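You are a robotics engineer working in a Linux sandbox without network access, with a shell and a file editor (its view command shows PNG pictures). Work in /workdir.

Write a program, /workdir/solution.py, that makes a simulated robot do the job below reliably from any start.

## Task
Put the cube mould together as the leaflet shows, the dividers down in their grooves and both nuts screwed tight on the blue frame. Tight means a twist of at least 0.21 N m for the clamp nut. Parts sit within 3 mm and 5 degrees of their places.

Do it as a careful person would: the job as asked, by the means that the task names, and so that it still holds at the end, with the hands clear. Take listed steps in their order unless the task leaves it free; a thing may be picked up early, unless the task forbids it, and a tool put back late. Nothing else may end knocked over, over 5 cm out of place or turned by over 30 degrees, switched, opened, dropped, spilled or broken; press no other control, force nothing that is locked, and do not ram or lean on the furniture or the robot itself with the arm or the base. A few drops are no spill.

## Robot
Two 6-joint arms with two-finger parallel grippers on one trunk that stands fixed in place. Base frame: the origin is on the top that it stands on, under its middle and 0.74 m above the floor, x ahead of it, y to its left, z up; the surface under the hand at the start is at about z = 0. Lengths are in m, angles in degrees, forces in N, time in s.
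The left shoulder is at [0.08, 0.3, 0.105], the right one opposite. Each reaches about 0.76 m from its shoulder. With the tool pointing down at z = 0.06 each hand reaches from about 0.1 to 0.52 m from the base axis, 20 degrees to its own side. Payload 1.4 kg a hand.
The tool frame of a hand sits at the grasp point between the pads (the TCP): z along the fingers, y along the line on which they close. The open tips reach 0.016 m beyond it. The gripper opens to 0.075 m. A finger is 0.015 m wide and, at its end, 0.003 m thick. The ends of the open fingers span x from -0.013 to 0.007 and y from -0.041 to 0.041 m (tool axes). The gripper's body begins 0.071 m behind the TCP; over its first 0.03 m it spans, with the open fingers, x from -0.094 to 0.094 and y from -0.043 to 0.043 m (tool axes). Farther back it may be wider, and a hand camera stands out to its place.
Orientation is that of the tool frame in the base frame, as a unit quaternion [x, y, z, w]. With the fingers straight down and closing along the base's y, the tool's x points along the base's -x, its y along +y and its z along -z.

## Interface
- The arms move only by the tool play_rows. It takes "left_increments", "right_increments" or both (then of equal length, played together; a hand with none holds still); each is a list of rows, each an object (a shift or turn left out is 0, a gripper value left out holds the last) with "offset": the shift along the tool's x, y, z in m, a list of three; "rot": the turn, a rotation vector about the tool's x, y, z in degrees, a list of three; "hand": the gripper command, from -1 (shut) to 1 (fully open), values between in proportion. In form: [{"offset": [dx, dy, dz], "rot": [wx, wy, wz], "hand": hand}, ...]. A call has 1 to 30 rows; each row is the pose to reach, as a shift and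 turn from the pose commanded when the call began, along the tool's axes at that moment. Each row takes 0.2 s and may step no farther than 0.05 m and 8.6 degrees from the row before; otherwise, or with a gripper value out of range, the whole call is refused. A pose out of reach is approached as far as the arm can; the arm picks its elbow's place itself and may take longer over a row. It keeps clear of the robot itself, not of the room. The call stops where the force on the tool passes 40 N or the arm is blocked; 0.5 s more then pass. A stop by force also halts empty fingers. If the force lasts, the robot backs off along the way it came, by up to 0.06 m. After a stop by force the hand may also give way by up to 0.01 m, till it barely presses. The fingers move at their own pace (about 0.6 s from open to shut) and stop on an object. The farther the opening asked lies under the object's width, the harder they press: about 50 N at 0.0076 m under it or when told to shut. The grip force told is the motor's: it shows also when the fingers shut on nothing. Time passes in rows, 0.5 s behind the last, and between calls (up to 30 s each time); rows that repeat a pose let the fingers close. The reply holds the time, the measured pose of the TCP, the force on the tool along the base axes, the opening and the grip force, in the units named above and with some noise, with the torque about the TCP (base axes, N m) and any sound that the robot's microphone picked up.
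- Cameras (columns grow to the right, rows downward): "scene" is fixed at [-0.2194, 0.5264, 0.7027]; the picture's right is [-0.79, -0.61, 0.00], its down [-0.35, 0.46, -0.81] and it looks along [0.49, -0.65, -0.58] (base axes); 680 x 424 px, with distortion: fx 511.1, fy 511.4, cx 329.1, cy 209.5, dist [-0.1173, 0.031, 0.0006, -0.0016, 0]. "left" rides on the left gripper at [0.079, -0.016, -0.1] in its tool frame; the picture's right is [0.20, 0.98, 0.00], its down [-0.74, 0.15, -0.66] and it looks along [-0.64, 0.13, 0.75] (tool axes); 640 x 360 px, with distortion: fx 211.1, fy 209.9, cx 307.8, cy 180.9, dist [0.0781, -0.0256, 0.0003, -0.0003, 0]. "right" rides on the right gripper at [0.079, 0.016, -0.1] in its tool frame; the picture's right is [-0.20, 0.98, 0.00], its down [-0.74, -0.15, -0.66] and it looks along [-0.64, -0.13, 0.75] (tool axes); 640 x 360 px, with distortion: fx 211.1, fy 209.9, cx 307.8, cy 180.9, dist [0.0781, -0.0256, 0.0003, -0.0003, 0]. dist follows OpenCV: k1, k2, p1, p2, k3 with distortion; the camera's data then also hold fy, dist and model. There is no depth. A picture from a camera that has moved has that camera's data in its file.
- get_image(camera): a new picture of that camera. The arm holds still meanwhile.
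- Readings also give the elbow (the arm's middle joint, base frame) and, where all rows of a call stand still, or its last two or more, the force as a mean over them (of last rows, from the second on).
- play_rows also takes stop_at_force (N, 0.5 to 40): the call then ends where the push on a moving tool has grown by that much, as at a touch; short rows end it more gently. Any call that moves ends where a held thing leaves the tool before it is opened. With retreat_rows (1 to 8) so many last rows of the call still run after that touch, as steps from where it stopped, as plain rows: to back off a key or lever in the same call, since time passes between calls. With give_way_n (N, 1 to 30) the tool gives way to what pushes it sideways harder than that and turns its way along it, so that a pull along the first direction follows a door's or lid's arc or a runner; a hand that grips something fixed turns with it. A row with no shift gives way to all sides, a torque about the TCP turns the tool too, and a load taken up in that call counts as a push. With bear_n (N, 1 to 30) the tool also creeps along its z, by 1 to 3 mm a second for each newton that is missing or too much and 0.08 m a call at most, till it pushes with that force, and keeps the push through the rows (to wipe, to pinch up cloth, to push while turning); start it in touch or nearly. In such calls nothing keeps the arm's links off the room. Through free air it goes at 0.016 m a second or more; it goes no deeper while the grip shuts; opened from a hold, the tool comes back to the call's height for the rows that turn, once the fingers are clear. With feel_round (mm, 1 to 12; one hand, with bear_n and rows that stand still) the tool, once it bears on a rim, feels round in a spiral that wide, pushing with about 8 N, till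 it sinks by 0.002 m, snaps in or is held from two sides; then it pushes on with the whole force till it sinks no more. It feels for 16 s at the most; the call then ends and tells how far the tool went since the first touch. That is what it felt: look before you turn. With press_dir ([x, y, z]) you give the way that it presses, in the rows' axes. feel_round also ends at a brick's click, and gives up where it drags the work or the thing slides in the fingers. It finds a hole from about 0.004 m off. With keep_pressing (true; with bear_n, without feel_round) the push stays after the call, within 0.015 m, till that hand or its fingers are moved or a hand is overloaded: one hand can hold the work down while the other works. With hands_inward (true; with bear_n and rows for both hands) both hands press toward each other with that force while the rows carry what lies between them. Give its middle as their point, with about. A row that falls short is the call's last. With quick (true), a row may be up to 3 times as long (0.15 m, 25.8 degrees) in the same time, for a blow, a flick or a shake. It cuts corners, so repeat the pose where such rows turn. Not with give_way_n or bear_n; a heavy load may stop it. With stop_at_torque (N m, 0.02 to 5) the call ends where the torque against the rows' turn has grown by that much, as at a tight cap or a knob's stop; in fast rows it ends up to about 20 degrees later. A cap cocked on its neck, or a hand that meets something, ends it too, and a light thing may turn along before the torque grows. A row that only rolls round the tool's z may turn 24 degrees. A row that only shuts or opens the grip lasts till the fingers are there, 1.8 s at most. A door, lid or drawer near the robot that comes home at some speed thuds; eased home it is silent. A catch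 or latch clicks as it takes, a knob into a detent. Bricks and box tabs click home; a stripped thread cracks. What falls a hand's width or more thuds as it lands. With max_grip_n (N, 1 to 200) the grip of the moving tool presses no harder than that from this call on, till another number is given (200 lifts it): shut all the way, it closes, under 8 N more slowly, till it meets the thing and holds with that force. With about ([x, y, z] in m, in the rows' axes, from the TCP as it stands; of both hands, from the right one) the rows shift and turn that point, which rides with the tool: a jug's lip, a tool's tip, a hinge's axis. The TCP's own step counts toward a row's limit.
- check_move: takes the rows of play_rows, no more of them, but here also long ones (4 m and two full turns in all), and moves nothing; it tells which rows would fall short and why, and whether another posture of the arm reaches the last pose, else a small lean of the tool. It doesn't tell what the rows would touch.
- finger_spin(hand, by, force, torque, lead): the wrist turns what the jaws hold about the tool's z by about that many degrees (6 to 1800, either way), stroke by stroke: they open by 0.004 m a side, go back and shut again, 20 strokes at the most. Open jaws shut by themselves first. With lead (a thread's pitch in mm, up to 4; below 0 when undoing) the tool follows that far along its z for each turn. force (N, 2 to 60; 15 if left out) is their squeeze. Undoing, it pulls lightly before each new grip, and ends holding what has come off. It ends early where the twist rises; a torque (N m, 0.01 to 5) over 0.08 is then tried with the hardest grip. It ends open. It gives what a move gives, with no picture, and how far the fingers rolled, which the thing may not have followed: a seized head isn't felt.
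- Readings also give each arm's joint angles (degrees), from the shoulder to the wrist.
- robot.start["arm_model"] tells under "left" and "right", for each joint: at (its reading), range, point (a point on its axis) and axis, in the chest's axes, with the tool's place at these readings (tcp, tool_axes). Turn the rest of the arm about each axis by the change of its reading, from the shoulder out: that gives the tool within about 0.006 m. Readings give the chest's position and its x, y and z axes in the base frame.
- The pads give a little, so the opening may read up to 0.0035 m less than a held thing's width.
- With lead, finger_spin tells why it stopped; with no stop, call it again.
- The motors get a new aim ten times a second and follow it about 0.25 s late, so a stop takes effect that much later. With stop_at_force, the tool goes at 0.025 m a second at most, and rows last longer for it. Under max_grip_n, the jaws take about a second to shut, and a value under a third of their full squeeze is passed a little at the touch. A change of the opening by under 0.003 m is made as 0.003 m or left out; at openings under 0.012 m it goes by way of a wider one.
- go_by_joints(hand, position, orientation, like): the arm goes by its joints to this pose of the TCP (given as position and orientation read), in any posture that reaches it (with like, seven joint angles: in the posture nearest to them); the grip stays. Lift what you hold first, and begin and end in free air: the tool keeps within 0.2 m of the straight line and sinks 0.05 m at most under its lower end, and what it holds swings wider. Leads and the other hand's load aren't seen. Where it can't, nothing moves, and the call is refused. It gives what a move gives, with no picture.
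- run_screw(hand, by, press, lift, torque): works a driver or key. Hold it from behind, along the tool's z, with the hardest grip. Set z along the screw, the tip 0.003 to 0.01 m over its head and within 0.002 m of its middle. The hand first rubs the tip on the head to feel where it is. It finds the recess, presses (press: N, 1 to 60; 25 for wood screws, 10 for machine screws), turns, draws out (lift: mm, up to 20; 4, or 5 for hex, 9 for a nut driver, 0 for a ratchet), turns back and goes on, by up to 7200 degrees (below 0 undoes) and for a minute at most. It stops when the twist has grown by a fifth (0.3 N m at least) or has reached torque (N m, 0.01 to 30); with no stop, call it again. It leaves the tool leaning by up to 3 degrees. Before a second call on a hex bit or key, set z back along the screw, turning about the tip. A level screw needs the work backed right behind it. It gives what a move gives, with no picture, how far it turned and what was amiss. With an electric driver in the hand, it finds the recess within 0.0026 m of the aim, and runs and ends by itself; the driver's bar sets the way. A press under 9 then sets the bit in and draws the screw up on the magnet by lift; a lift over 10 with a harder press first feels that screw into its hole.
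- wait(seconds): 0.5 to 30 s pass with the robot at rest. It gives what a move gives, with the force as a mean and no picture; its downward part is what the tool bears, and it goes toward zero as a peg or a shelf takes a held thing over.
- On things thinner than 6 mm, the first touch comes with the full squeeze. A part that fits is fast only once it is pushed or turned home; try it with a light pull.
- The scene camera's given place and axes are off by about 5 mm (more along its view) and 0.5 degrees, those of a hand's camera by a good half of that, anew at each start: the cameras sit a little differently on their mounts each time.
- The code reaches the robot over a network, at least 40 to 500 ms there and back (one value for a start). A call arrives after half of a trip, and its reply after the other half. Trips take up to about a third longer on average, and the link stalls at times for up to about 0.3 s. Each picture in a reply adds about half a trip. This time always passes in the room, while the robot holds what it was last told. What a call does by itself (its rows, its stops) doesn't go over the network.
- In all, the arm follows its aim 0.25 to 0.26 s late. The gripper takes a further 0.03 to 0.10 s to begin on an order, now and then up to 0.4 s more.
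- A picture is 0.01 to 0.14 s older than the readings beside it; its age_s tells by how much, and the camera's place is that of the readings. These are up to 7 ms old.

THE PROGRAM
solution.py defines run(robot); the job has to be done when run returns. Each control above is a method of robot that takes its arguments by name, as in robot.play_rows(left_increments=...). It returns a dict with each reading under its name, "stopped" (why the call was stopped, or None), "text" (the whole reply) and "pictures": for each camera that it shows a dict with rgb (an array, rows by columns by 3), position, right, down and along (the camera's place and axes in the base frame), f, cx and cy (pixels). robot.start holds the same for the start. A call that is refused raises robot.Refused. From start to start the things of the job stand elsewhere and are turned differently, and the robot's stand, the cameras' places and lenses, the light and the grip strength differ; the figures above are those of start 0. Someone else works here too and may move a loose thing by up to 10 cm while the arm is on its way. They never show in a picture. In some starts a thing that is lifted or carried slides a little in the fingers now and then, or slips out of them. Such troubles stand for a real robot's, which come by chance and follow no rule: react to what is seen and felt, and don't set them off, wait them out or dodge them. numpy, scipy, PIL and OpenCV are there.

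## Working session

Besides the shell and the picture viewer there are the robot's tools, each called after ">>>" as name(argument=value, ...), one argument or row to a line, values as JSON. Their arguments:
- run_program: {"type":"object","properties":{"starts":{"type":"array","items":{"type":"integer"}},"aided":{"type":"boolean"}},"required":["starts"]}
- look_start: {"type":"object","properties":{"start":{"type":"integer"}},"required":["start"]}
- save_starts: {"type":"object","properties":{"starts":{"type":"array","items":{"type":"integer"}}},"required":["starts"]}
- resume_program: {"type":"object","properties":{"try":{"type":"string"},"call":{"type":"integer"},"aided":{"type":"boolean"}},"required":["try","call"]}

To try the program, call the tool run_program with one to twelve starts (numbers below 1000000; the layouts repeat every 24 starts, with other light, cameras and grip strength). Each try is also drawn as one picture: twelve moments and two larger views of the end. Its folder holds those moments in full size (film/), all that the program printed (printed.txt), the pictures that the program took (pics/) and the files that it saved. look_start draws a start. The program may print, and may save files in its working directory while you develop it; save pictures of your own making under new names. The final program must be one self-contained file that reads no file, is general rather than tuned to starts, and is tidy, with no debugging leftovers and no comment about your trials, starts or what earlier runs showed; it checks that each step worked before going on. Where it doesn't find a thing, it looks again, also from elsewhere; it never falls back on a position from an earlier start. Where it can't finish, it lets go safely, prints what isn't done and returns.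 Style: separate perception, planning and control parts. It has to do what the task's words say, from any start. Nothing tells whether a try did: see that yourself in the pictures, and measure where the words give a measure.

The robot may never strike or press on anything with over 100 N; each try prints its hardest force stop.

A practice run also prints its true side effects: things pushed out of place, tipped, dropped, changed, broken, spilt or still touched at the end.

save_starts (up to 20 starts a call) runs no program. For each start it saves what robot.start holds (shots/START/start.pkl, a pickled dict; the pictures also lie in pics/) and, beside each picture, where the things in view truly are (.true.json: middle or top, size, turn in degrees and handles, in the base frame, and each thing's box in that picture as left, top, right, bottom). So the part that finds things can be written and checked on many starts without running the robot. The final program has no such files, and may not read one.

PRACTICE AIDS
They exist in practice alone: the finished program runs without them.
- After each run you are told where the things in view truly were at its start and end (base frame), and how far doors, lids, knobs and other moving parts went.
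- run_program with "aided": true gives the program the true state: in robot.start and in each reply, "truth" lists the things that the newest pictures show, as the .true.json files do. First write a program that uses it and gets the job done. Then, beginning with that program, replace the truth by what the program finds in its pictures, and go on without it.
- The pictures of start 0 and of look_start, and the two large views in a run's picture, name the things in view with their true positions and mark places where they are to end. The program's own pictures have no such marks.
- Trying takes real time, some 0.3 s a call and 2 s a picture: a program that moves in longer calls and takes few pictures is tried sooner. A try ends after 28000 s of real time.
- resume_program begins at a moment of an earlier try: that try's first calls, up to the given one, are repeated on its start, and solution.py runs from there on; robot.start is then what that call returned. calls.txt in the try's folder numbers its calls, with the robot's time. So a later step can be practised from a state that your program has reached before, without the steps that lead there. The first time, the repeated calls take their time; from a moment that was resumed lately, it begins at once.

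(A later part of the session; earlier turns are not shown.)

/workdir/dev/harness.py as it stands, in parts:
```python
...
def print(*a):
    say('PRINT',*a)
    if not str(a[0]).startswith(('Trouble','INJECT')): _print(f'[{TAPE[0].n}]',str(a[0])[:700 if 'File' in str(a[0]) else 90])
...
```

>>> run_program(
  starts=[252,253,254,255,256,257,258,259,260,261,262,263],
)

```text
start 252: the program ran to its end; ended at 1444 s after 623 calls; force stops 0; side effects: none; picture: runs/054_start252/film.png
truly, at the start (base frame, m): mould base middle [0.292, -0.292, 0.047], turned 145.0 degrees; grooved wall middle [0.437, 0.154, 0.025], turned 25.0 degrees; grooved wall middle [0.127, -0.005, 0.025], turned -90.0 degrees; mould divider middle [0.201, -0.516, 0.035], turned -80.0 degrees; mould divider middle [0.208, -0.559, 0.035], turned -80.0 degrees; mould divider middle [0.216, -0.603, 0.035], turned -80.0 degrees; filling frame middle [0.348, -0.646, 0.006], turned -104.0 degrees; clamp nut middle [0.335, -0.069, 0.008], turned -19.0 degrees; clamp nut middle [0.101, -0.174, 0.008], turned 20.0 degrees; leaflet middle [0.598, -0.192, 0.133], turned -93.0 degrees; divider holder middle [0.205, -0.538, 0.011], turned -80.0 degrees
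truly, at the end (base frame, m): mould base middle [0.292, -0.292, 0.047], turned 145.0 degrees; grooved wall middle [0.311, -0.265, 0.037], turned -35.0 degrees; grooved wall middle [0.273, -0.32, 0.037], turned 145.0 degrees; mould divider middle [0.269, -0.276, 0.037], turned -35.0 degrees; mould divider middle [0.36, -0.341, 0.037], turned -35.0 degrees; mould divider middle [0.223, -0.245, 0.037], turned -35.0 degrees; mould divider middle [0.315, -0.309, 0.037], turned -35.0 degrees; filling frame middle [0.292, -0.292, 0.068], turned -35.0 degrees; clamp nut middle [0.194, -0.223, 0.082], turned -42.0 degrees; clamp nut middle [0.39, -0.362, 0.082], turned 64.0 degrees; divider holder middle [0.205, -0.537, 0.011], turned -80.0 degrees
Trouble: the holder is not where it was
Trouble: the right arm was stopped: stopped in row 4 (right hand): the held thing left the tool; the commanded pose is now the measured one
The mould is assembled.

start 253: the program ran to its end; ended at 1656 s after 601 calls; force stops 0; side effects: none; picture: runs/054_start253/film.png
truly, at the start (base frame, m): mould base middle [0.336, -0.172, 0.047], turned -49.0 degrees; grooved wall middle [0.173, 0.064, 0.025], turned 144.0 degrees; grooved wall middle [0.182, -0.181, 0.025], turned 141.0 degrees; mould divider middle [0.397, -0.432, 0.035], turned -51.0 degrees; mould divider middle [0.425, -0.466, 0.035], turned -51.0 degrees; mould divider middle [0.452, -0.501, 0.035], turned -51.0 degrees; mould divider middle [0.48, -0.535, 0.035], turned -51.0 degrees; filling frame middle [0.642, -0.377, 0.006], turned 14.0 degrees; clamp nut middle [0.388, -0.037, 0.008], turned -75.0 degrees; clamp nut middle [0.517, -0.172, 0.008], turned -2.0 degrees; leaflet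 middle [0.533, 0.038, 0.133], turned -45.0 degrees; divider holder middle [0.438, -0.483, 0.011], turned -51.0 degrees
truly, at the end (base frame, m): mould base middle [0.336, -0.172, 0.047], turned -49.0 degrees; grooved wall middle [0.311, -0.194, 0.037], turned 131.0 degrees; grooved wall middle [0.361, -0.151, 0.037], turned -49.0 degrees; mould divider middle [0.28, -0.109, 0.037], turned -49.0 degrees; mould divider middle [0.39, -0.236, 0.037], turned -49.0 degrees; mould divider middle [0.317, -0.152, 0.037], turned -50.0 degrees; mould divider middle [0.353, -0.194, 0.037], turned -49.0 degrees; filling frame middle [0.336, -0.172, 0.068], turned -49.0 degrees; clamp nut middle [0.257, -0.082, 0.082], turned -116.0 degrees; clamp nut middle [0.415, -0.263, 0.082], turned -56.0 degrees; divider holder middle [0.44, -0.485, 0.011], turned -51.0 degrees
Trouble: the right arm was stopped: stopped in row 6 (right hand): the held thing left the tool; the commanded pose is now the measured one
The mould is assembled.

start 254: the program ran to its end; ended at 1376 s after 614 calls; force stops 0; side effects: none; picture: runs/054_start254/film.png
truly, at the start (base frame, m): mould base middle [0.339, -0.03, 0.047], turned -90.0 degrees; grooved wall middle [0.423, 0.313, 0.025], turned -127.0 degrees; grooved wall middle [0.138, -0.036, 0.025], turned 88.0 degrees; mould divider middle [0.241, -0.238, 0.035], turned -87.0 degrees; mould divider middle [0.244, -0.282, 0.035], turned -87.0 degrees; mould divider middle [0.246, -0.326, 0.035], turned -87.0 degrees; mould divider middle [0.248, -0.37, 0.035], turned -87.0 degrees; filling frame middle [0.498, -0.428, 0.006], turned -31.0 degrees; clamp nut middle [0.326, 0.176, 0.008], turned 15.0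 degrees; clamp nut middle [0.377, -0.229, 0.008], turned 151.0 degrees; divider holder middle [0.245, -0.304, 0.011], turned -87.0 degrees; leaflet middle [0.588, -0.057, 0.133], turned -90.0 degrees
truly, at the end (base frame, m): mould base middle [0.339, -0.029, 0.047], turned -90.0 degrees; grooved wall middle [0.306, -0.029, 0.037], turned 90.0 degrees; grooved wall middle [0.373, -0.03, 0.037], turned -90.0 degrees; mould divider middle [0.339, -0.002, 0.037], turned -90.0 degrees; mould divider middle [0.34, 0.055, 0.037], turned -90.0 degrees; filling frame middle [0.34, -0.029, 0.068], turned 90.0 degrees; clamp nut middle [0.34, 0.091, 0.082], turned -177.0 degrees; clamp nut middle [0.339, -0.149, 0.082], turned -126.0 degrees; divider holder middle [0.245, -0.304, 0.011], turned -87.0 degrees
The mould is assembled.

start 255: the program ran to its end; ended at 1685 s after 624 calls; force stops 0; side effects: none; picture: runs/054_start255/film.png
truly, at the start (base frame, m): mould base middle [0.348, -0.046, 0.047], turned 71.0 degrees; grooved wall middle [0.378, 0.343, 0.025], turned -173.0 degrees; grooved wall middle [0.05, 0.098, 0.025], turned -172.0 degrees; mould divider middle [0.246, -0.265, 0.035], turned -89.0 degrees; mould divider middle [0.247, -0.309, 0.035], turned -89.0 degrees; mould divider middle [0.248, -0.353, 0.035], turned -89.0 degrees; mould divider middle [0.249, -0.397, 0.035], turned -89.0 degrees; filling frame middle [0.386, -0.367, 0.006], turned 93.0 degrees; clamp nut middle [0.462, 0.202, 0.008], turned 171.0 degrees; clamp nut middle [0.192, -0.173, 0.008], turned -149.0 degrees; divider holder middle [0.247, -0.331, 0.011], turned -89.0 degrees; leaflet middle [0.592, -0.046, 0.133], turned -90.0 degrees
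truly, at the end (base frame, m): mould base middle [0.348, -0.046, 0.047], turned 71.0 degrees; grooved wall middle [0.317, -0.036, 0.037], turned 71.0 degrees; grooved wall middle [0.38, -0.057, 0.037], turned -109.0 degrees; mould divider middle [0.339, -0.073, 0.037], turned -109.0 degrees; mould divider middle [0.377, 0.033, 0.037], turned 71.0 degrees; mould divider middle [0.32, -0.125, 0.037], turned -109.0 degrees; mould divider middle [0.358, -0.02, 0.037], turned -109.0 degrees; filling frame middle [0.348, -0.046, 0.068], turned -109.0 degrees; clamp nut middle [0.388, 0.067, 0.082], turned -105.0 degrees; clamp nut middle [0.309, -0.159, 0.082], turned 146.0 degrees; divider holder middle [0.247, -0.331, 0.011], turned -89.0 degrees
The mould is assembled.

start 256: the program ran to its end; ended at 1417 s after 621 calls; force stops 0; side effects: none; picture: runs/054_start256/film.png
truly, at the start (base frame, m): mould base middle [0.29, -0.07, 0.047], turned 81.0 degrees; grooved wall middle [0.132, -0.029, 0.025], turned 119.0 degrees; grooved wall middle [0.218, 0.337, 0.025], turned 121.0 degrees; mould divider middle [0.319, -0.297, 0.035], turned -119.0 degrees; mould divider middle [0.297, -0.336, 0.035], turned -119.0 degrees; mould divider middle [0.276, -0.374, 0.035], turned -119.0 degrees; mould divider middle [0.254, -0.413, 0.035], turned -119.0 degrees; filling frame middle [0.441, -0.281, 0.006], turned -87.0 degrees; clamp nut middle [0.371, 0.185, 0.008], turned -24.0 degrees; clamp nut middle [0.292, 0.139, 0.008], turned -118.0 degrees; divider holder middle [0.286, -0.355, 0.011], turned -119.0 degrees; leaflet middle [0.604, -0.05, 0.133], turned -90.0 degrees
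truly, at the end (base frame, m): mould base middle [0.29, -0.07, 0.047], turned 81.0 degrees; grooved wall middle [0.257, -0.064, 0.037], turned 81.0 degrees; grooved wall middle [0.322, -0.075, 0.037], turned -99.0 degrees; mould divider middle [0.294, -0.042, 0.037], turned -100.0 degrees; mould divider middle [0.303, 0.013, 0.037], turned -100.0 degrees; mould divider middle [0.276, -0.152, 0.037], turned -100.0 degrees; mould divider middle [0.285, -0.097, 0.037], turned -100.0 degrees; filling frame middle [0.29, -0.07, 0.068], turned 80.0 degrees; clamp nut middle [0.309, 0.048, 0.082], turned 140.0 degrees; clamp nut middle [0.27, -0.188, 0.082], turned 159.0 degrees; divider holder middle [0.286, -0.355, 0.011], turned -119.0 degrees
The mould is assembled.

start 257: the program ran to its end; ended at 1312 s after 604 calls; force stops 0; side effects: none; picture: runs/054_start257/film.png
truly, at the start (base frame, m): mould base middle [0.241, -0.12, 0.047], turned 161.0 degrees; grooved wall middle [0.388, 0.213, 0.025], turned 70.0 degrees; grooved wall middle [0.215, 0.289, 0.025], turned 103.0 degrees; mould divider middle [0.237, -0.269, 0.035], turned -99.0 degrees; mould divider middle [0.23, -0.313, 0.035], turned -99.0 degrees; mould divider middle [0.223, -0.356, 0.035], turned -99.0 degrees; mould divider middle [0.216, -0.4, 0.035], turned -99.0 degrees; filling frame middle [0.461, -0.39, 0.006], turned 174.0 degrees; clamp nut middle [0.353, 0.047, 0.008], turned -42.0 degrees; clamp nut middle [0.23, 0.074, 0.008], turned 164.0 degrees; divider holder middle [0.226, -0.335, 0.011], turned -99.0 degrees; leaflet middle [0.557, -0.074, 0.133], turned -91.0 degrees
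truly, at the end (base frame, m): mould base middle [0.241, -0.12, 0.047], turned 161.0 degrees; grooved wall middle [0.252, -0.088, 0.037], turned -19.0 degrees; grooved wall middle [0.23, -0.151, 0.037], turned 161.0 degrees; mould divider middle [0.321, -0.146, 0.037], turned -19.0 degrees; mould divider middle [0.215, -0.11, 0.037], turned -19.0 degrees; mould divider middle [0.267, -0.129, 0.037], turned -19.0 degrees; filling frame middle [0.241, -0.12, 0.068], turned 161.0 degrees; clamp nut middle [0.128, -0.081, 0.082], turned 71.0 degrees; clamp nut middle [0.355, -0.159, 0.082], turned 139.0 degrees; divider holder middle [0.226, -0.335, 0.011], turned -99.0 degrees
The mould is assembled.

start 258: the program ran to its end; ended at 1558 s after 620 calls; force stops 0; side effects: none; picture: runs/054_start258/film.png
truly, at the start (base frame, m): mould base middle [0.28, -0.089, 0.047], turned -105.0 degrees; grooved wall middle [0.147, 0.126, 0.025], turned -172.0 degrees; grooved wall middle [0.455, 0.188, 0.025], turned -2.0 degrees; mould divider middle [0.194, -0.363, 0.035], turned -107.0 degrees; mould divider middle [0.181, -0.405, 0.035], turned -107.0 degrees; mould divider middle [0.169, -0.447, 0.035], turned -107.0 degrees; mould divider middle [0.156, -0.49, 0.035], turned -107.0 degrees; filling frame middle [0.404, -0.47, 0.006], turned -21.0 degrees; clamp nut middle [0.408, -0.228, 0.008], turned 21.0 degrees; clamp nut middle [0.415, 0.108, 0.008], turned 127.0 degrees; divider holder middle [0.175, -0.426, 0.011], turned -107.0 degrees
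truly, at the end (base frame, m): mould base middle [0.28, -0.089, 0.047], turned -105.0 degrees; grooved wall middle [0.248, -0.08, 0.037], turned 75.0 degrees; grooved wall middle [0.312, -0.098, 0.037], turned -105.0 degrees; mould divider middle [0.288, -0.062, 0.037], turned 75.0 degrees; mould divider middle [0.303, -0.008, 0.037], turned 74.0 degrees; mould divider middle [0.272, -0.116, 0.037], turned -106.0 degrees; filling frame middle [0.28, -0.089, 0.068], turned 75.0 degrees; clamp nut middle [0.248, -0.205, 0.082], turned 7.0 degrees; clamp nut middle [0.312, 0.027, 0.082], turned -136.0 degrees; divider holder middle [0.175, -0.426, 0.011], turned -107.0 degrees
The mould is assembled.

start 259: the program ran to its end; ended at 1482 s after 686 calls; force stops 0; side effects: none; picture: runs/054_start259/film.png
truly, at the start (base frame, m): mould base middle [0.281, -0.268, 0.047], turned -160.0 degrees; grooved wall middle [0.383, 0.139, 0.025], turned -98.0 degrees; grooved wall middle [0.189, 0.023, 0.025], turned -97.0 degrees; mould divider middle [0.231, -0.449, 0.035], turned -117.0 degrees; mould divider middle [0.211, -0.488, 0.035], turned -117.0 degrees; mould divider middle [0.19, -0.527, 0.035], turned -117.0 degrees; mould divider middle [0.17, -0.566, 0.035], turned -117.0 degrees; filling frame middle [0.394, -0.562, 0.006], turned -109.0 degrees; clamp nut middle [0.351, -0.056, 0.008], turned -129.0 degrees; clamp nut middle [0.467, -0.294, 0.008], turned -154.0 degrees; divider holder middle [0.201, -0.508, 0.011], turned -117.0 degrees
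truly, at the end (base frame, m): mould base middle [0.281, -0.268, 0.047], turned -160.0 degrees; grooved wall middle [0.27, -0.237, 0.037], turned 20.0 degrees; grooved wall middle [0.292, -0.299, 0.037], turned -160.0 degrees; mould divider middle [0.202, -0.295, 0.037], turned -160.0 degrees; mould divider middle [0.307, -0.259, 0.037], turned 20.0 degrees; mould divider middle [0.255, -0.278, 0.037], turned -161.0 degrees; filling frame middle [0.281, -0.268, 0.068], turned 20.0 degrees; clamp nut middle [0.394, -0.228, 0.082], turned 86.0 degrees; clamp nut middle [0.168, -0.308, 0.082], turned 37.0 degrees; divider holder middle [0.201, -0.508, 0.011], turned -117.0 degrees
The mould is assembled.

start 260: the program ran to its end; ended at 1503 s after 634 calls; force stops 0; side effects: none; picture: runs/054_start260/film.png
truly, at the start (base frame, m): mould base middle [0.183, -0.035, 0.047], turned -90.0 degrees; grooved wall middle [0.38, 0.22, 0.025], turned -84.0 degrees; grooved wall middle [0.23, 0.23, 0.025], turned 18.0 degrees; mould divider middle [0.237, -0.293, 0.035], turned -96.0 degrees; mould divider middle [0.233, -0.337, 0.035], turned -96.0 degrees; mould divider middle [0.228, -0.381, 0.035], turned -96.0 degrees; filling frame middle [0.354, -0.223, 0.006], turned -87.0 degrees; clamp nut middle [0.339, 0.038, 0.008], turned 18.0 degrees; clamp nut middle [0.465, 0.318, 0.008], turned -126.0 degrees; divider holder middle [0.235, -0.315, 0.011], turned -96.0 degrees; leaflet middle [0.548, 0.016, 0.133], turned -92.0 degrees
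truly, at the end (base frame, m): mould base middle [0.183, -0.035, 0.047], turned -90.0 degrees; grooved wall middle [0.15, -0.034, 0.037], turned 90.0 degrees; grooved wall middle [0.216, -0.034, 0.037], turned -90.0 degrees; mould divider middle [0.184, -0.062, 0.037], turned -90.0 degrees; mould divider middle [0.182, -0.006, 0.037], turned 89.0 degrees; mould divider middle [0.184, 0.05, 0.037], turned 90.0 degrees; filling frame middle [0.183, -0.035, 0.068], turned -90.0 degrees; clamp nut middle [0.184, -0.155, 0.082], turned -18.0 degrees; clamp nut middle [0.183, 0.085, 0.082], turned 115.0 degrees; divider holder middle [0.235, -0.315, 0.011], turned -96.0 degrees
Trouble: the left arm was stopped: stopped in row 8 (left hand): the held thing left the tool; the commanded pose is now the measured one
Trouble: the left arm was stopped: stopped in row 5 (left hand): the held thing left the tool; the commanded pose is now the measured one
The mould is assembled.

start 261: the program ran to its end; ended at 1626 s after 711 calls; force stops 0; side effects: none; picture: runs/054_start261/film.png
truly, at the start (base frame, m): mould base middle [0.288, -0.202, 0.047], turned -10.0 degrees; grooved wall middle [0.27, 0.242, 0.025], turned 80.0 degrees; grooved wall middle [0.117, 0.008, 0.025], turned -105.0 degrees; mould divider middle [0.235, -0.35, 0.035], turned -85.0 degrees; mould divider middle [0.238, -0.393, 0.035], turned -85.0 degrees; mould divider middle [0.242, -0.437, 0.035], turned -85.0 degrees; mould divider middle [0.245, -0.481, 0.035], turned -85.0 degrees; filling frame middle [0.447, -0.478, 0.006], turned 177.0 degrees; clamp nut middle [0.13, 0.238, 0.008], turned -20.0 degrees; clamp nut middle [0.4, 0.241, 0.008], turned 22.0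 degrees; divider holder middle [0.24, -0.415, 0.011], turned -85.0 degrees
truly, at the end (base frame, m): mould base middle [0.288, -0.202, 0.047], turned -10.0 degrees; grooved wall middle [0.294, -0.17, 0.037], turned -10.0 degrees; grooved wall middle [0.283, -0.235, 0.037], turned 170.0 degrees; mould divider middle [0.371, -0.217, 0.037], turned -10.0 degrees; filling frame middle [0.288, -0.202, 0.068], turned 170.0 degrees; clamp nut middle [0.406, -0.224, 0.082], turned 29.0 degrees; divider holder middle [0.24, -0.416, 0.011], turned -85.0 degrees
Trouble: the right arm was stopped: stopped in row 10 (right hand): the held thing left the tool; the commanded pose is now the measured one
The mould is assembled.

start 262: the program ran to its end; ended at 1533 s after 684 calls; force stops 0; side effects: none; picture: runs/054_start262/film.png
truly, at the start (base frame, m): mould base middle [0.383, -0.26, 0.047], turned 91.0 degrees; grooved wall middle [0.355, 0.107, 0.025], turned 103.0 degrees; grooved wall middle [0.119, 0.084, 0.025], turned 78.0 degrees; mould divider middle [0.229, -0.388, 0.035], turned -92.0 degrees; mould divider middle [0.228, -0.432, 0.035], turned -92.0 degrees; mould divider middle [0.226, -0.476, 0.035], turned -92.0 degrees; mould divider middle [0.225, -0.52, 0.035], turned -92.0 degrees; filling frame middle [0.533, -0.52, 0.006], turned -157.0 degrees; clamp nut middle [0.274, -0.026, 0.008], turned 74.0 degrees; clamp nut middle [0.172, -0.151, 0.008], turned -121.0 degrees; divider holder middle [0.227, -0.454, 0.011], turned -92.0 degrees; leaflet middle [0.585, -0.107, 0.133], turned -85.0 degrees
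truly, at the end (base frame, m): mould base middle [0.383, -0.26, 0.047], turned 91.0 degrees; grooved wall middle [0.35, -0.26, 0.037], turned 91.0 degrees; grooved wall middle [0.416, -0.259, 0.037], turned -89.0 degrees; mould divider middle [0.385, -0.343, 0.037], turned -89.0 degrees; mould divider middle [0.383, -0.232, 0.037], turned -89.0 degrees; mould divider middle [0.381, -0.176, 0.037], turned -89.0 degrees; mould divider middle [0.384, -0.288, 0.037], turned -89.0 degrees; filling frame middle [0.383, -0.259, 0.068], turned -89.0 degrees; clamp nut middle [0.38, -0.14, 0.082], turned 154.0 degrees; clamp nut middle [0.385, -0.38, 0.082], turned -70.0 degrees; divider holder middle [0.217, -0.455, 0.011], turned -89.0 degrees
Trouble: the right arm was stopped: stopped in row 14 (right hand): the held thing left the tool; the commanded pose is now the measured one
Trouble: the right arm was stopped: stopped in row 16 (right hand): the held thing left the tool; the commanded pose is now the measured one
The mould is assembled.

start 263: the program ran to its end; ended at 1638 s after 671 calls; force stops 0; side effects: none; picture: runs/054_start263/film.png
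truly, at the start (base frame, m): mould base middle [0.297, -0.093, 0.047], turned -94.0 degrees; grooved wall middle [0.413, 0.283, 0.025], turned -135.0 degrees; grooved wall middle [0.162, -0.097, 0.025], turned 87.0 degrees; mould divider middle [0.2, -0.328, 0.035], turned -67.0 degrees; mould divider middle [0.217, -0.368, 0.035], turned -67.0 degrees; mould divider middle [0.234, -0.409, 0.035], turned -67.0 degrees; mould divider middle [0.252, -0.449, 0.035], turned -67.0 degrees; filling frame middle [0.437, -0.36, 0.006], turned -95.0 degrees; clamp nut middle [0.42, 0.034, 0.008], turned 173.0 degrees; clamp nut middle [0.417, -0.018, 0.008], turned 163.0 degrees; divider holder middle [0.226, -0.388, 0.011], turned -67.0 degrees; leaflet middle [0.606, -0.096, 0.133], turned -90.0 degrees
truly, at the end (base frame, m): mould base middle [0.297, -0.093, 0.047], turned -94.0 degrees; grooved wall middle [0.33, -0.095, 0.037], turned -95.0 degrees; grooved wall middle [0.264, -0.09, 0.037], turned 86.0 degrees; mould divider middle [0.304, -0.009, 0.037], turned 85.0 degrees; mould divider middle [0.299, -0.064, 0.037], turned -95.0 degrees; mould divider middle [0.29, -0.176, 0.037], turned -95.0 degrees; mould divider middle [0.295, -0.12, 0.037], turned -95.0 degrees; filling frame middle [0.297, -0.093, 0.068], turned -95.0 degrees; clamp nut middle [0.306, 0.027, 0.082], turned 10.0 degrees; clamp nut middle [0.287, -0.212, 0.082], turned -101.0 degrees; divider holder middle [0.226, -0.388, 0.011], turned -67.0 degrees
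Trouble: the right arm was stopped: stopped in row 2 (right hand): the held thing left the tool; the commanded pose is now the measured one
Trouble: the right arm was stopped: stopped in row 6 (right hand): the held thing left the tool; the commanded pose is now the measured one
Trouble: the holder is not where it was
Trouble: the right arm was stopped: stopped in row 5 (right hand): the held thing left the tool; the commanded pose is now the measured one
The mould is assembled.
```

```bash
cd /workdir; cmp solution.py dev/final_054.py && echo same; ls runs/054_start261 runs/054_start261/film; ls runs/054_start261/pics | grep png | tail -8; tail -5 runs/054_start261/calls.txt | cut -c1-400; cat dev/mont.py
```

```text
same
runs/054_start261:
calls.txt
film
film.png
pics
printed.txt
solution.py

runs/054_start261/film:
00_0s.png
01_31s.png
02_93s.png
03_144s.png
04_235s.png
05_391s.png
06_541s.png
07_826s.png
08_972s.png
09_1147s.png
10_1424s.png
11_1626s.png
583_right.png
613_right.png
640_right.png
658_right.png
662_right.png
689_right.png
716_right.png
743_right.png
707 1616.1 s play_rows
708 1617.2 s play_rows
709 1618.9 s play_rows
710 1620.4 s play_rows
711 1626.0 s play_rows
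import sys,cv2,numpy as np
def mont(files,out,cols=2,scale=1.0,crop=None,label=True):
    ims=[]
    for f in files:
        im=cv2.imread(f) if isinstance(f,str) else f
        if crop: im=im[crop[1]:crop[3],crop[0]:crop[2]]
        if scale!=1: im=cv2.resize(im,None,fx=scale,fy=scale,interpolation=cv2.INTER_CUBIC if scale>1 else cv2.INTER_AREA)
        im=im.copy()
        if isinstance(f,str) and label: cv2.putText(im,f.split('/')[-1][:-4],(3,14),0,0.45,(0,0,255),1)
        ims.append(im)
    h=max(i.shape[0] for i in ims);w=max(i.shape[1] for i in ims)
    ims=[cv2.copyMakeBorder(i,0,h-i.shape[0],0,w-i.shape[1],0) for i in ims]
    while len(ims)%cols: ims.append(np.zeros_like(ims[0]))
    cv2.imwrite(out,np.vstack([np.hstack(ims[i:i+cols]) for i in range(0,len(ims),cols)]))
if __name__=='__main__':
    mont(sys.argv[4:],sys.argv[1],int(sys.argv[2]),float(sys.argv[3]))
```

```bash
cd /workdir; for s in 254 257 258 259 260 261; do echo $s: $(ls runs/054_start$s/pics | grep png | wc -l) $(ls runs/054_start$s/pics | grep png | tail -10); done; F=""; for s in 254 257 258 259 260 261; do F="$F $(ls runs/054_start$s/pics/*.png | tail -1)"; done; python3 dev/mont.py /tmp/m1.png 2 1.0 $F
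```

```text
254: 82 468_left.png 473_right.png 484_right.png 514_right.png 542_right.png 561_right.png 566_left.png 591_right.png 620_left.png 650_right.png
257: 86 458_left.png 463_right.png 473_right.png 505_right.png 532_right.png 550_right.png 554_left.png 578_right.png 607_left.png 635_right.png
258: 95 480_right.png 484_left.png 495_left.png 523_left.png 551_left.png 569_left.png 576_right.png 600_left.png 631_right.png 658_left.png
259: 90 521_right.png 525_right.png 536_right.png 565_right.png 592_right.png 613_right.png 616_right.png 661_right.png 690_right.png 717_right.png
260: 93 489_left.png 495_right.png 505_right.png 536_right.png 563_right.png 579_right.png 584_left.png 609_right.png 639_left.png 667_right.png
261: 105 569_right.png 573_right.png 583_right.png 613_right.png 640_right.png 658_right.png 662_right.png 689_right.png 716_right.png 743_right.png
```

View /tmp/m1.png

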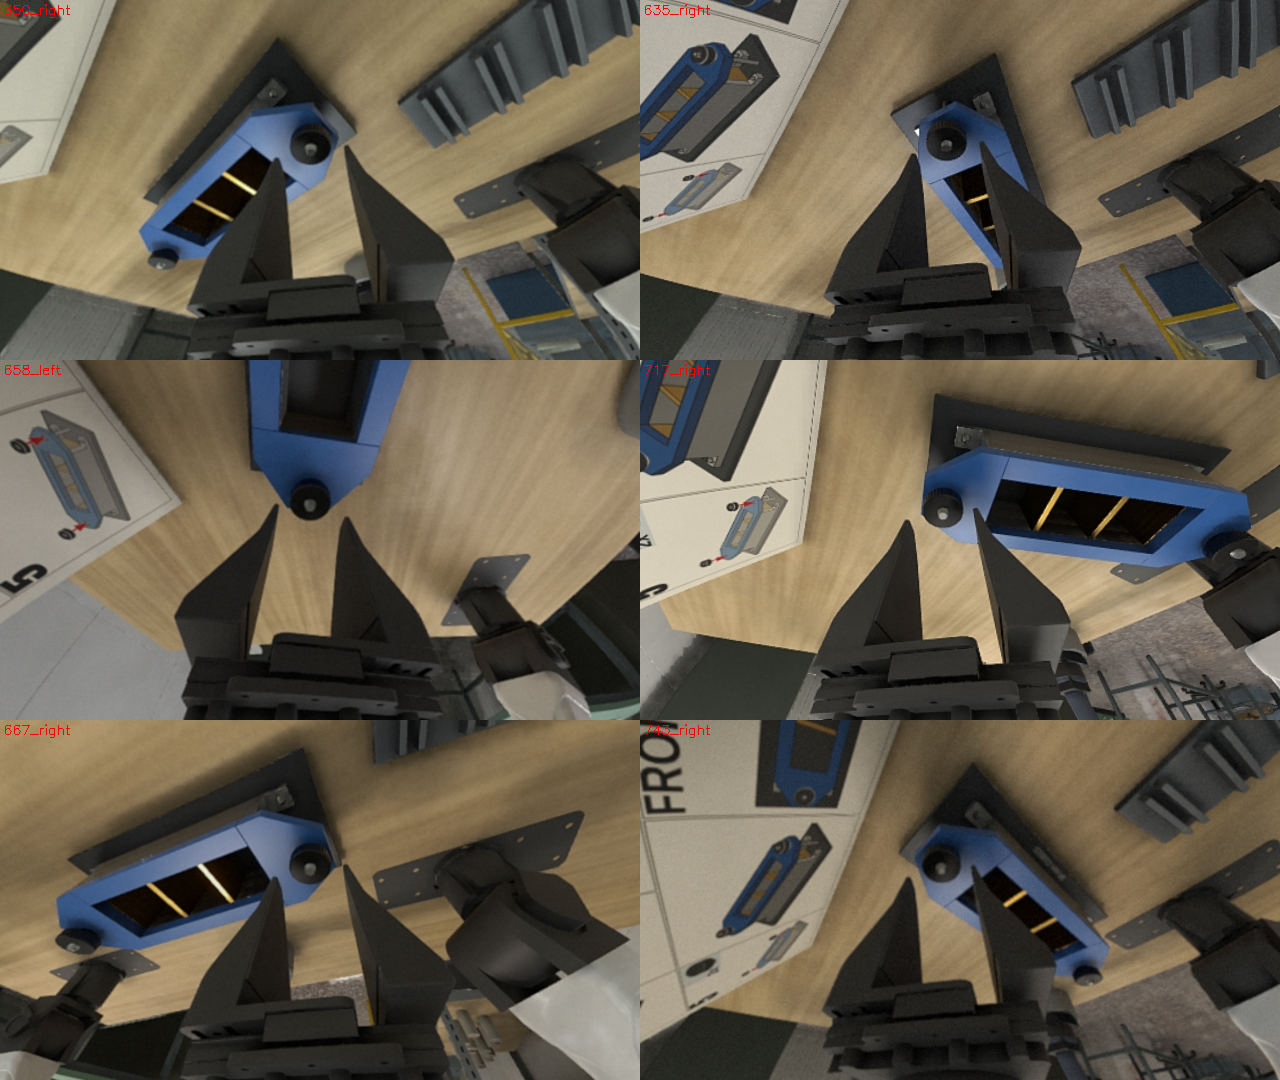

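```bash
cd /workdir; cat > /tmp/four.py <<'E'
import sys,glob,cv2,numpy as np
sys.path.insert(0,'dev')
from mont import mont
out=[]
for s in (254,257,258,259,260,261):
    fs=sorted(glob.glob(f'runs/054_start{s}/pics/*.png'))
    rows=[]
    for f in fs:
        im=cv2.imread(f); h=cv2.cvtColor(im,cv2.COLOR_BGR2HSV)
        rows.append(((h[...,0]>100)&(h[...,0]<118)&(h[...,1]>120)&(h[...,2]>60)).mean())
    print(s,' '.join(f"{f.split('/')[-1][:5]}:{r*100:.0f}" for f,r in zip(fs,rows) if 250<int(f.split('/')[-1][:3])<540))
E
python3 /tmp/four.py
```

```text
254 252_r:1 262_r:1 267_r:1 277_r:1 290_r:1 292_r:5 303_r:10 308_r:9 313_r:9 322_r:6 324_r:12 334_r:3 339_r:3 343_r:3 348_r:3 352_l:8 360_l:9 362_l:4 368_l:4 372_l:4 378_l:4 381_l:4 395_l:4 424_l:4 451_l:4 468_l:8 473_r:2 484_r:9 514_r:9
257 258_r:1 262_r:1 270_r:1 279_r:1 281_r:8 291_r:9 295_r:9 300_r:9 308_r:6 312_l:1 321_l:4 327_l:5 332_l:5 337_l:3 342_r:5 352_r:5 357_r:5 360_r:6 365_r:4 369_l:4 379_l:6 409_l:6 440_l:6 458_l:3 463_r:2 473_r:11 505_r:11 532_r:11
258 256_r:0 260_r:0 266_r:0 280_r:0 282_r:1 291_r:0 296_r:0 305_r:0 316_r:0 318_r:7 328_r:8 332_r:8 335_r:8 344_r:6 346_r:1 357_r:4 360_r:4 365_r:4 370_r:3 373_l:0 386_l:3 391_l:3 394_l:4 400_l:3 406_r:3 415_r:6 444_r:6 471_r:6 480_r:6 484_l:3 495_l:3 523_l:4
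259 258_r:2 261_r:2 270_r:1 279_r:1 282_r:4 291_r:7 296_r:7 300_r:7 308_r:5 310_r:4 320_r:5 324_r:5 327_r:5 332_r:5 336_r:3 345_r:6 350_r:7 353_r:7 358_r:6 360_r:4 370_r:9 384_r:9 398_r:10 413_r:10 428_r:10 442_r:10 455_r:10 469_r:10 484_r:10 498_r:9 512_r:10 521_r:10 525_r:5 536_r:6
260 261_r:0 266_r:0 273_r:0 283_r:0 285_r:4 296_r:0 300_r:0 307_r:0 319_r:0 321_r:3 330_r:4 336_r:4 340_r:4 348_r:3 352_l:0 362_l:6 364_l:7 367_l:7 370_l:8 376_l:6 379_r:0 390_r:4 394_r:3 398_r:3 403_r:3 406_l:4 417_l:8 445_l:8 473_l:8 489_l:7 495_r:2 505_r:7 536_r:6
261 258_r:0 260_r:1 270_r:1 274_r:1 281_r:1 290_r:1 293_r:1 303_r:1 306_r:1 315_r:1 325_r:1 327_r:1 336_r:0 338_r:2 346_r:1 357_r:1 359_r:7 369_r:9 373_r:9 377_r:9 385_r:6 388_l:0 400_l:4 402_l:4 407_l:4 412_l:4 417_l:4 420_l:0 430_l:0 439_l:0 441_l:0 452_l:1 461_l:1 464_r:0 476_r:8 479_r:9 484_r:8 489_r:7 493_r:3 502_r:8 531_r:7
```

```bash
cd /workdir; p() { for n in "${@:2}"; do ls runs/054_start$1/pics/${n}_*.png; done; }; python3 dev/mont.py /tmp/m2.png 3 0.8 $(p 254 267 277 290) $(p 257 262 270 279) $(p 258 296 305 316) $(p 259 261 270 279) $(p 260 300 307 319) $(p 261 338 346 357)
```

```text
(no output)
```

View /tmp/m2.png

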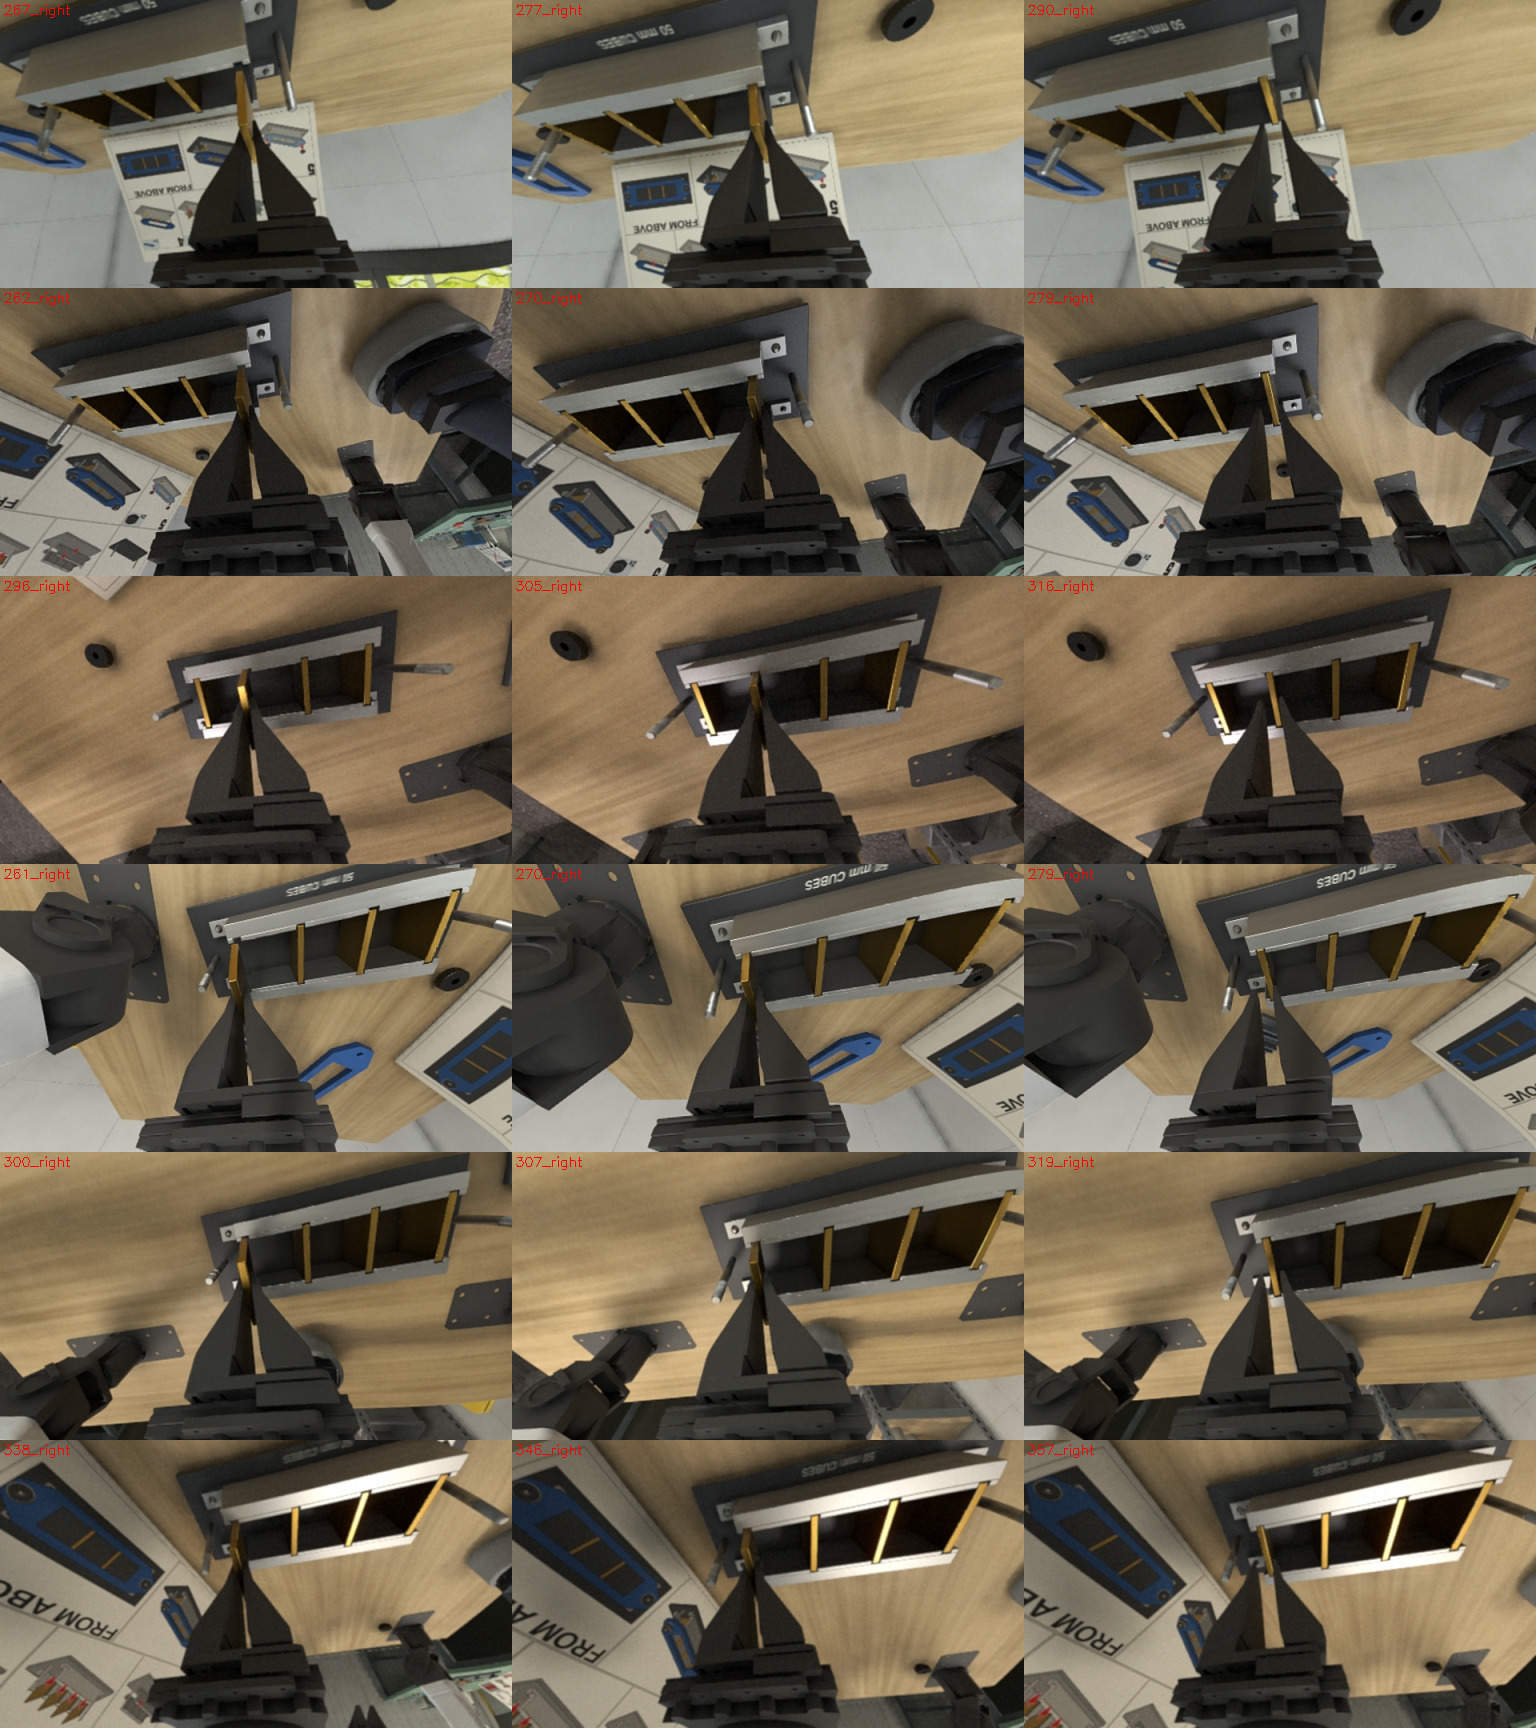

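```bash
cd /workdir; for s in $(seq 252 263); do echo "$s: runs=$(ls -d runs/*_start$s | wc -l) slips=$(grep -c 'left the tool' runs/054_start$s/printed.txt) $(cmp -s solution.py runs/054_start$s/solution.py && echo samefile)"; done
```

```text
252: runs=1 slips=1 samefile
253: runs=1 slips=1 samefile
254: runs=1 slips=0 samefile
255: runs=1 slips=0 samefile
256: runs=1 slips=0 samefile
257: runs=1 slips=0 samefile
258: runs=1 slips=0 samefile
259: runs=1 slips=0 samefile
260: runs=1 slips=2 samefile
261: runs=1 slips=1 samefile
262: runs=1 slips=2 samefile
263: runs=1 slips=3 samefile
```

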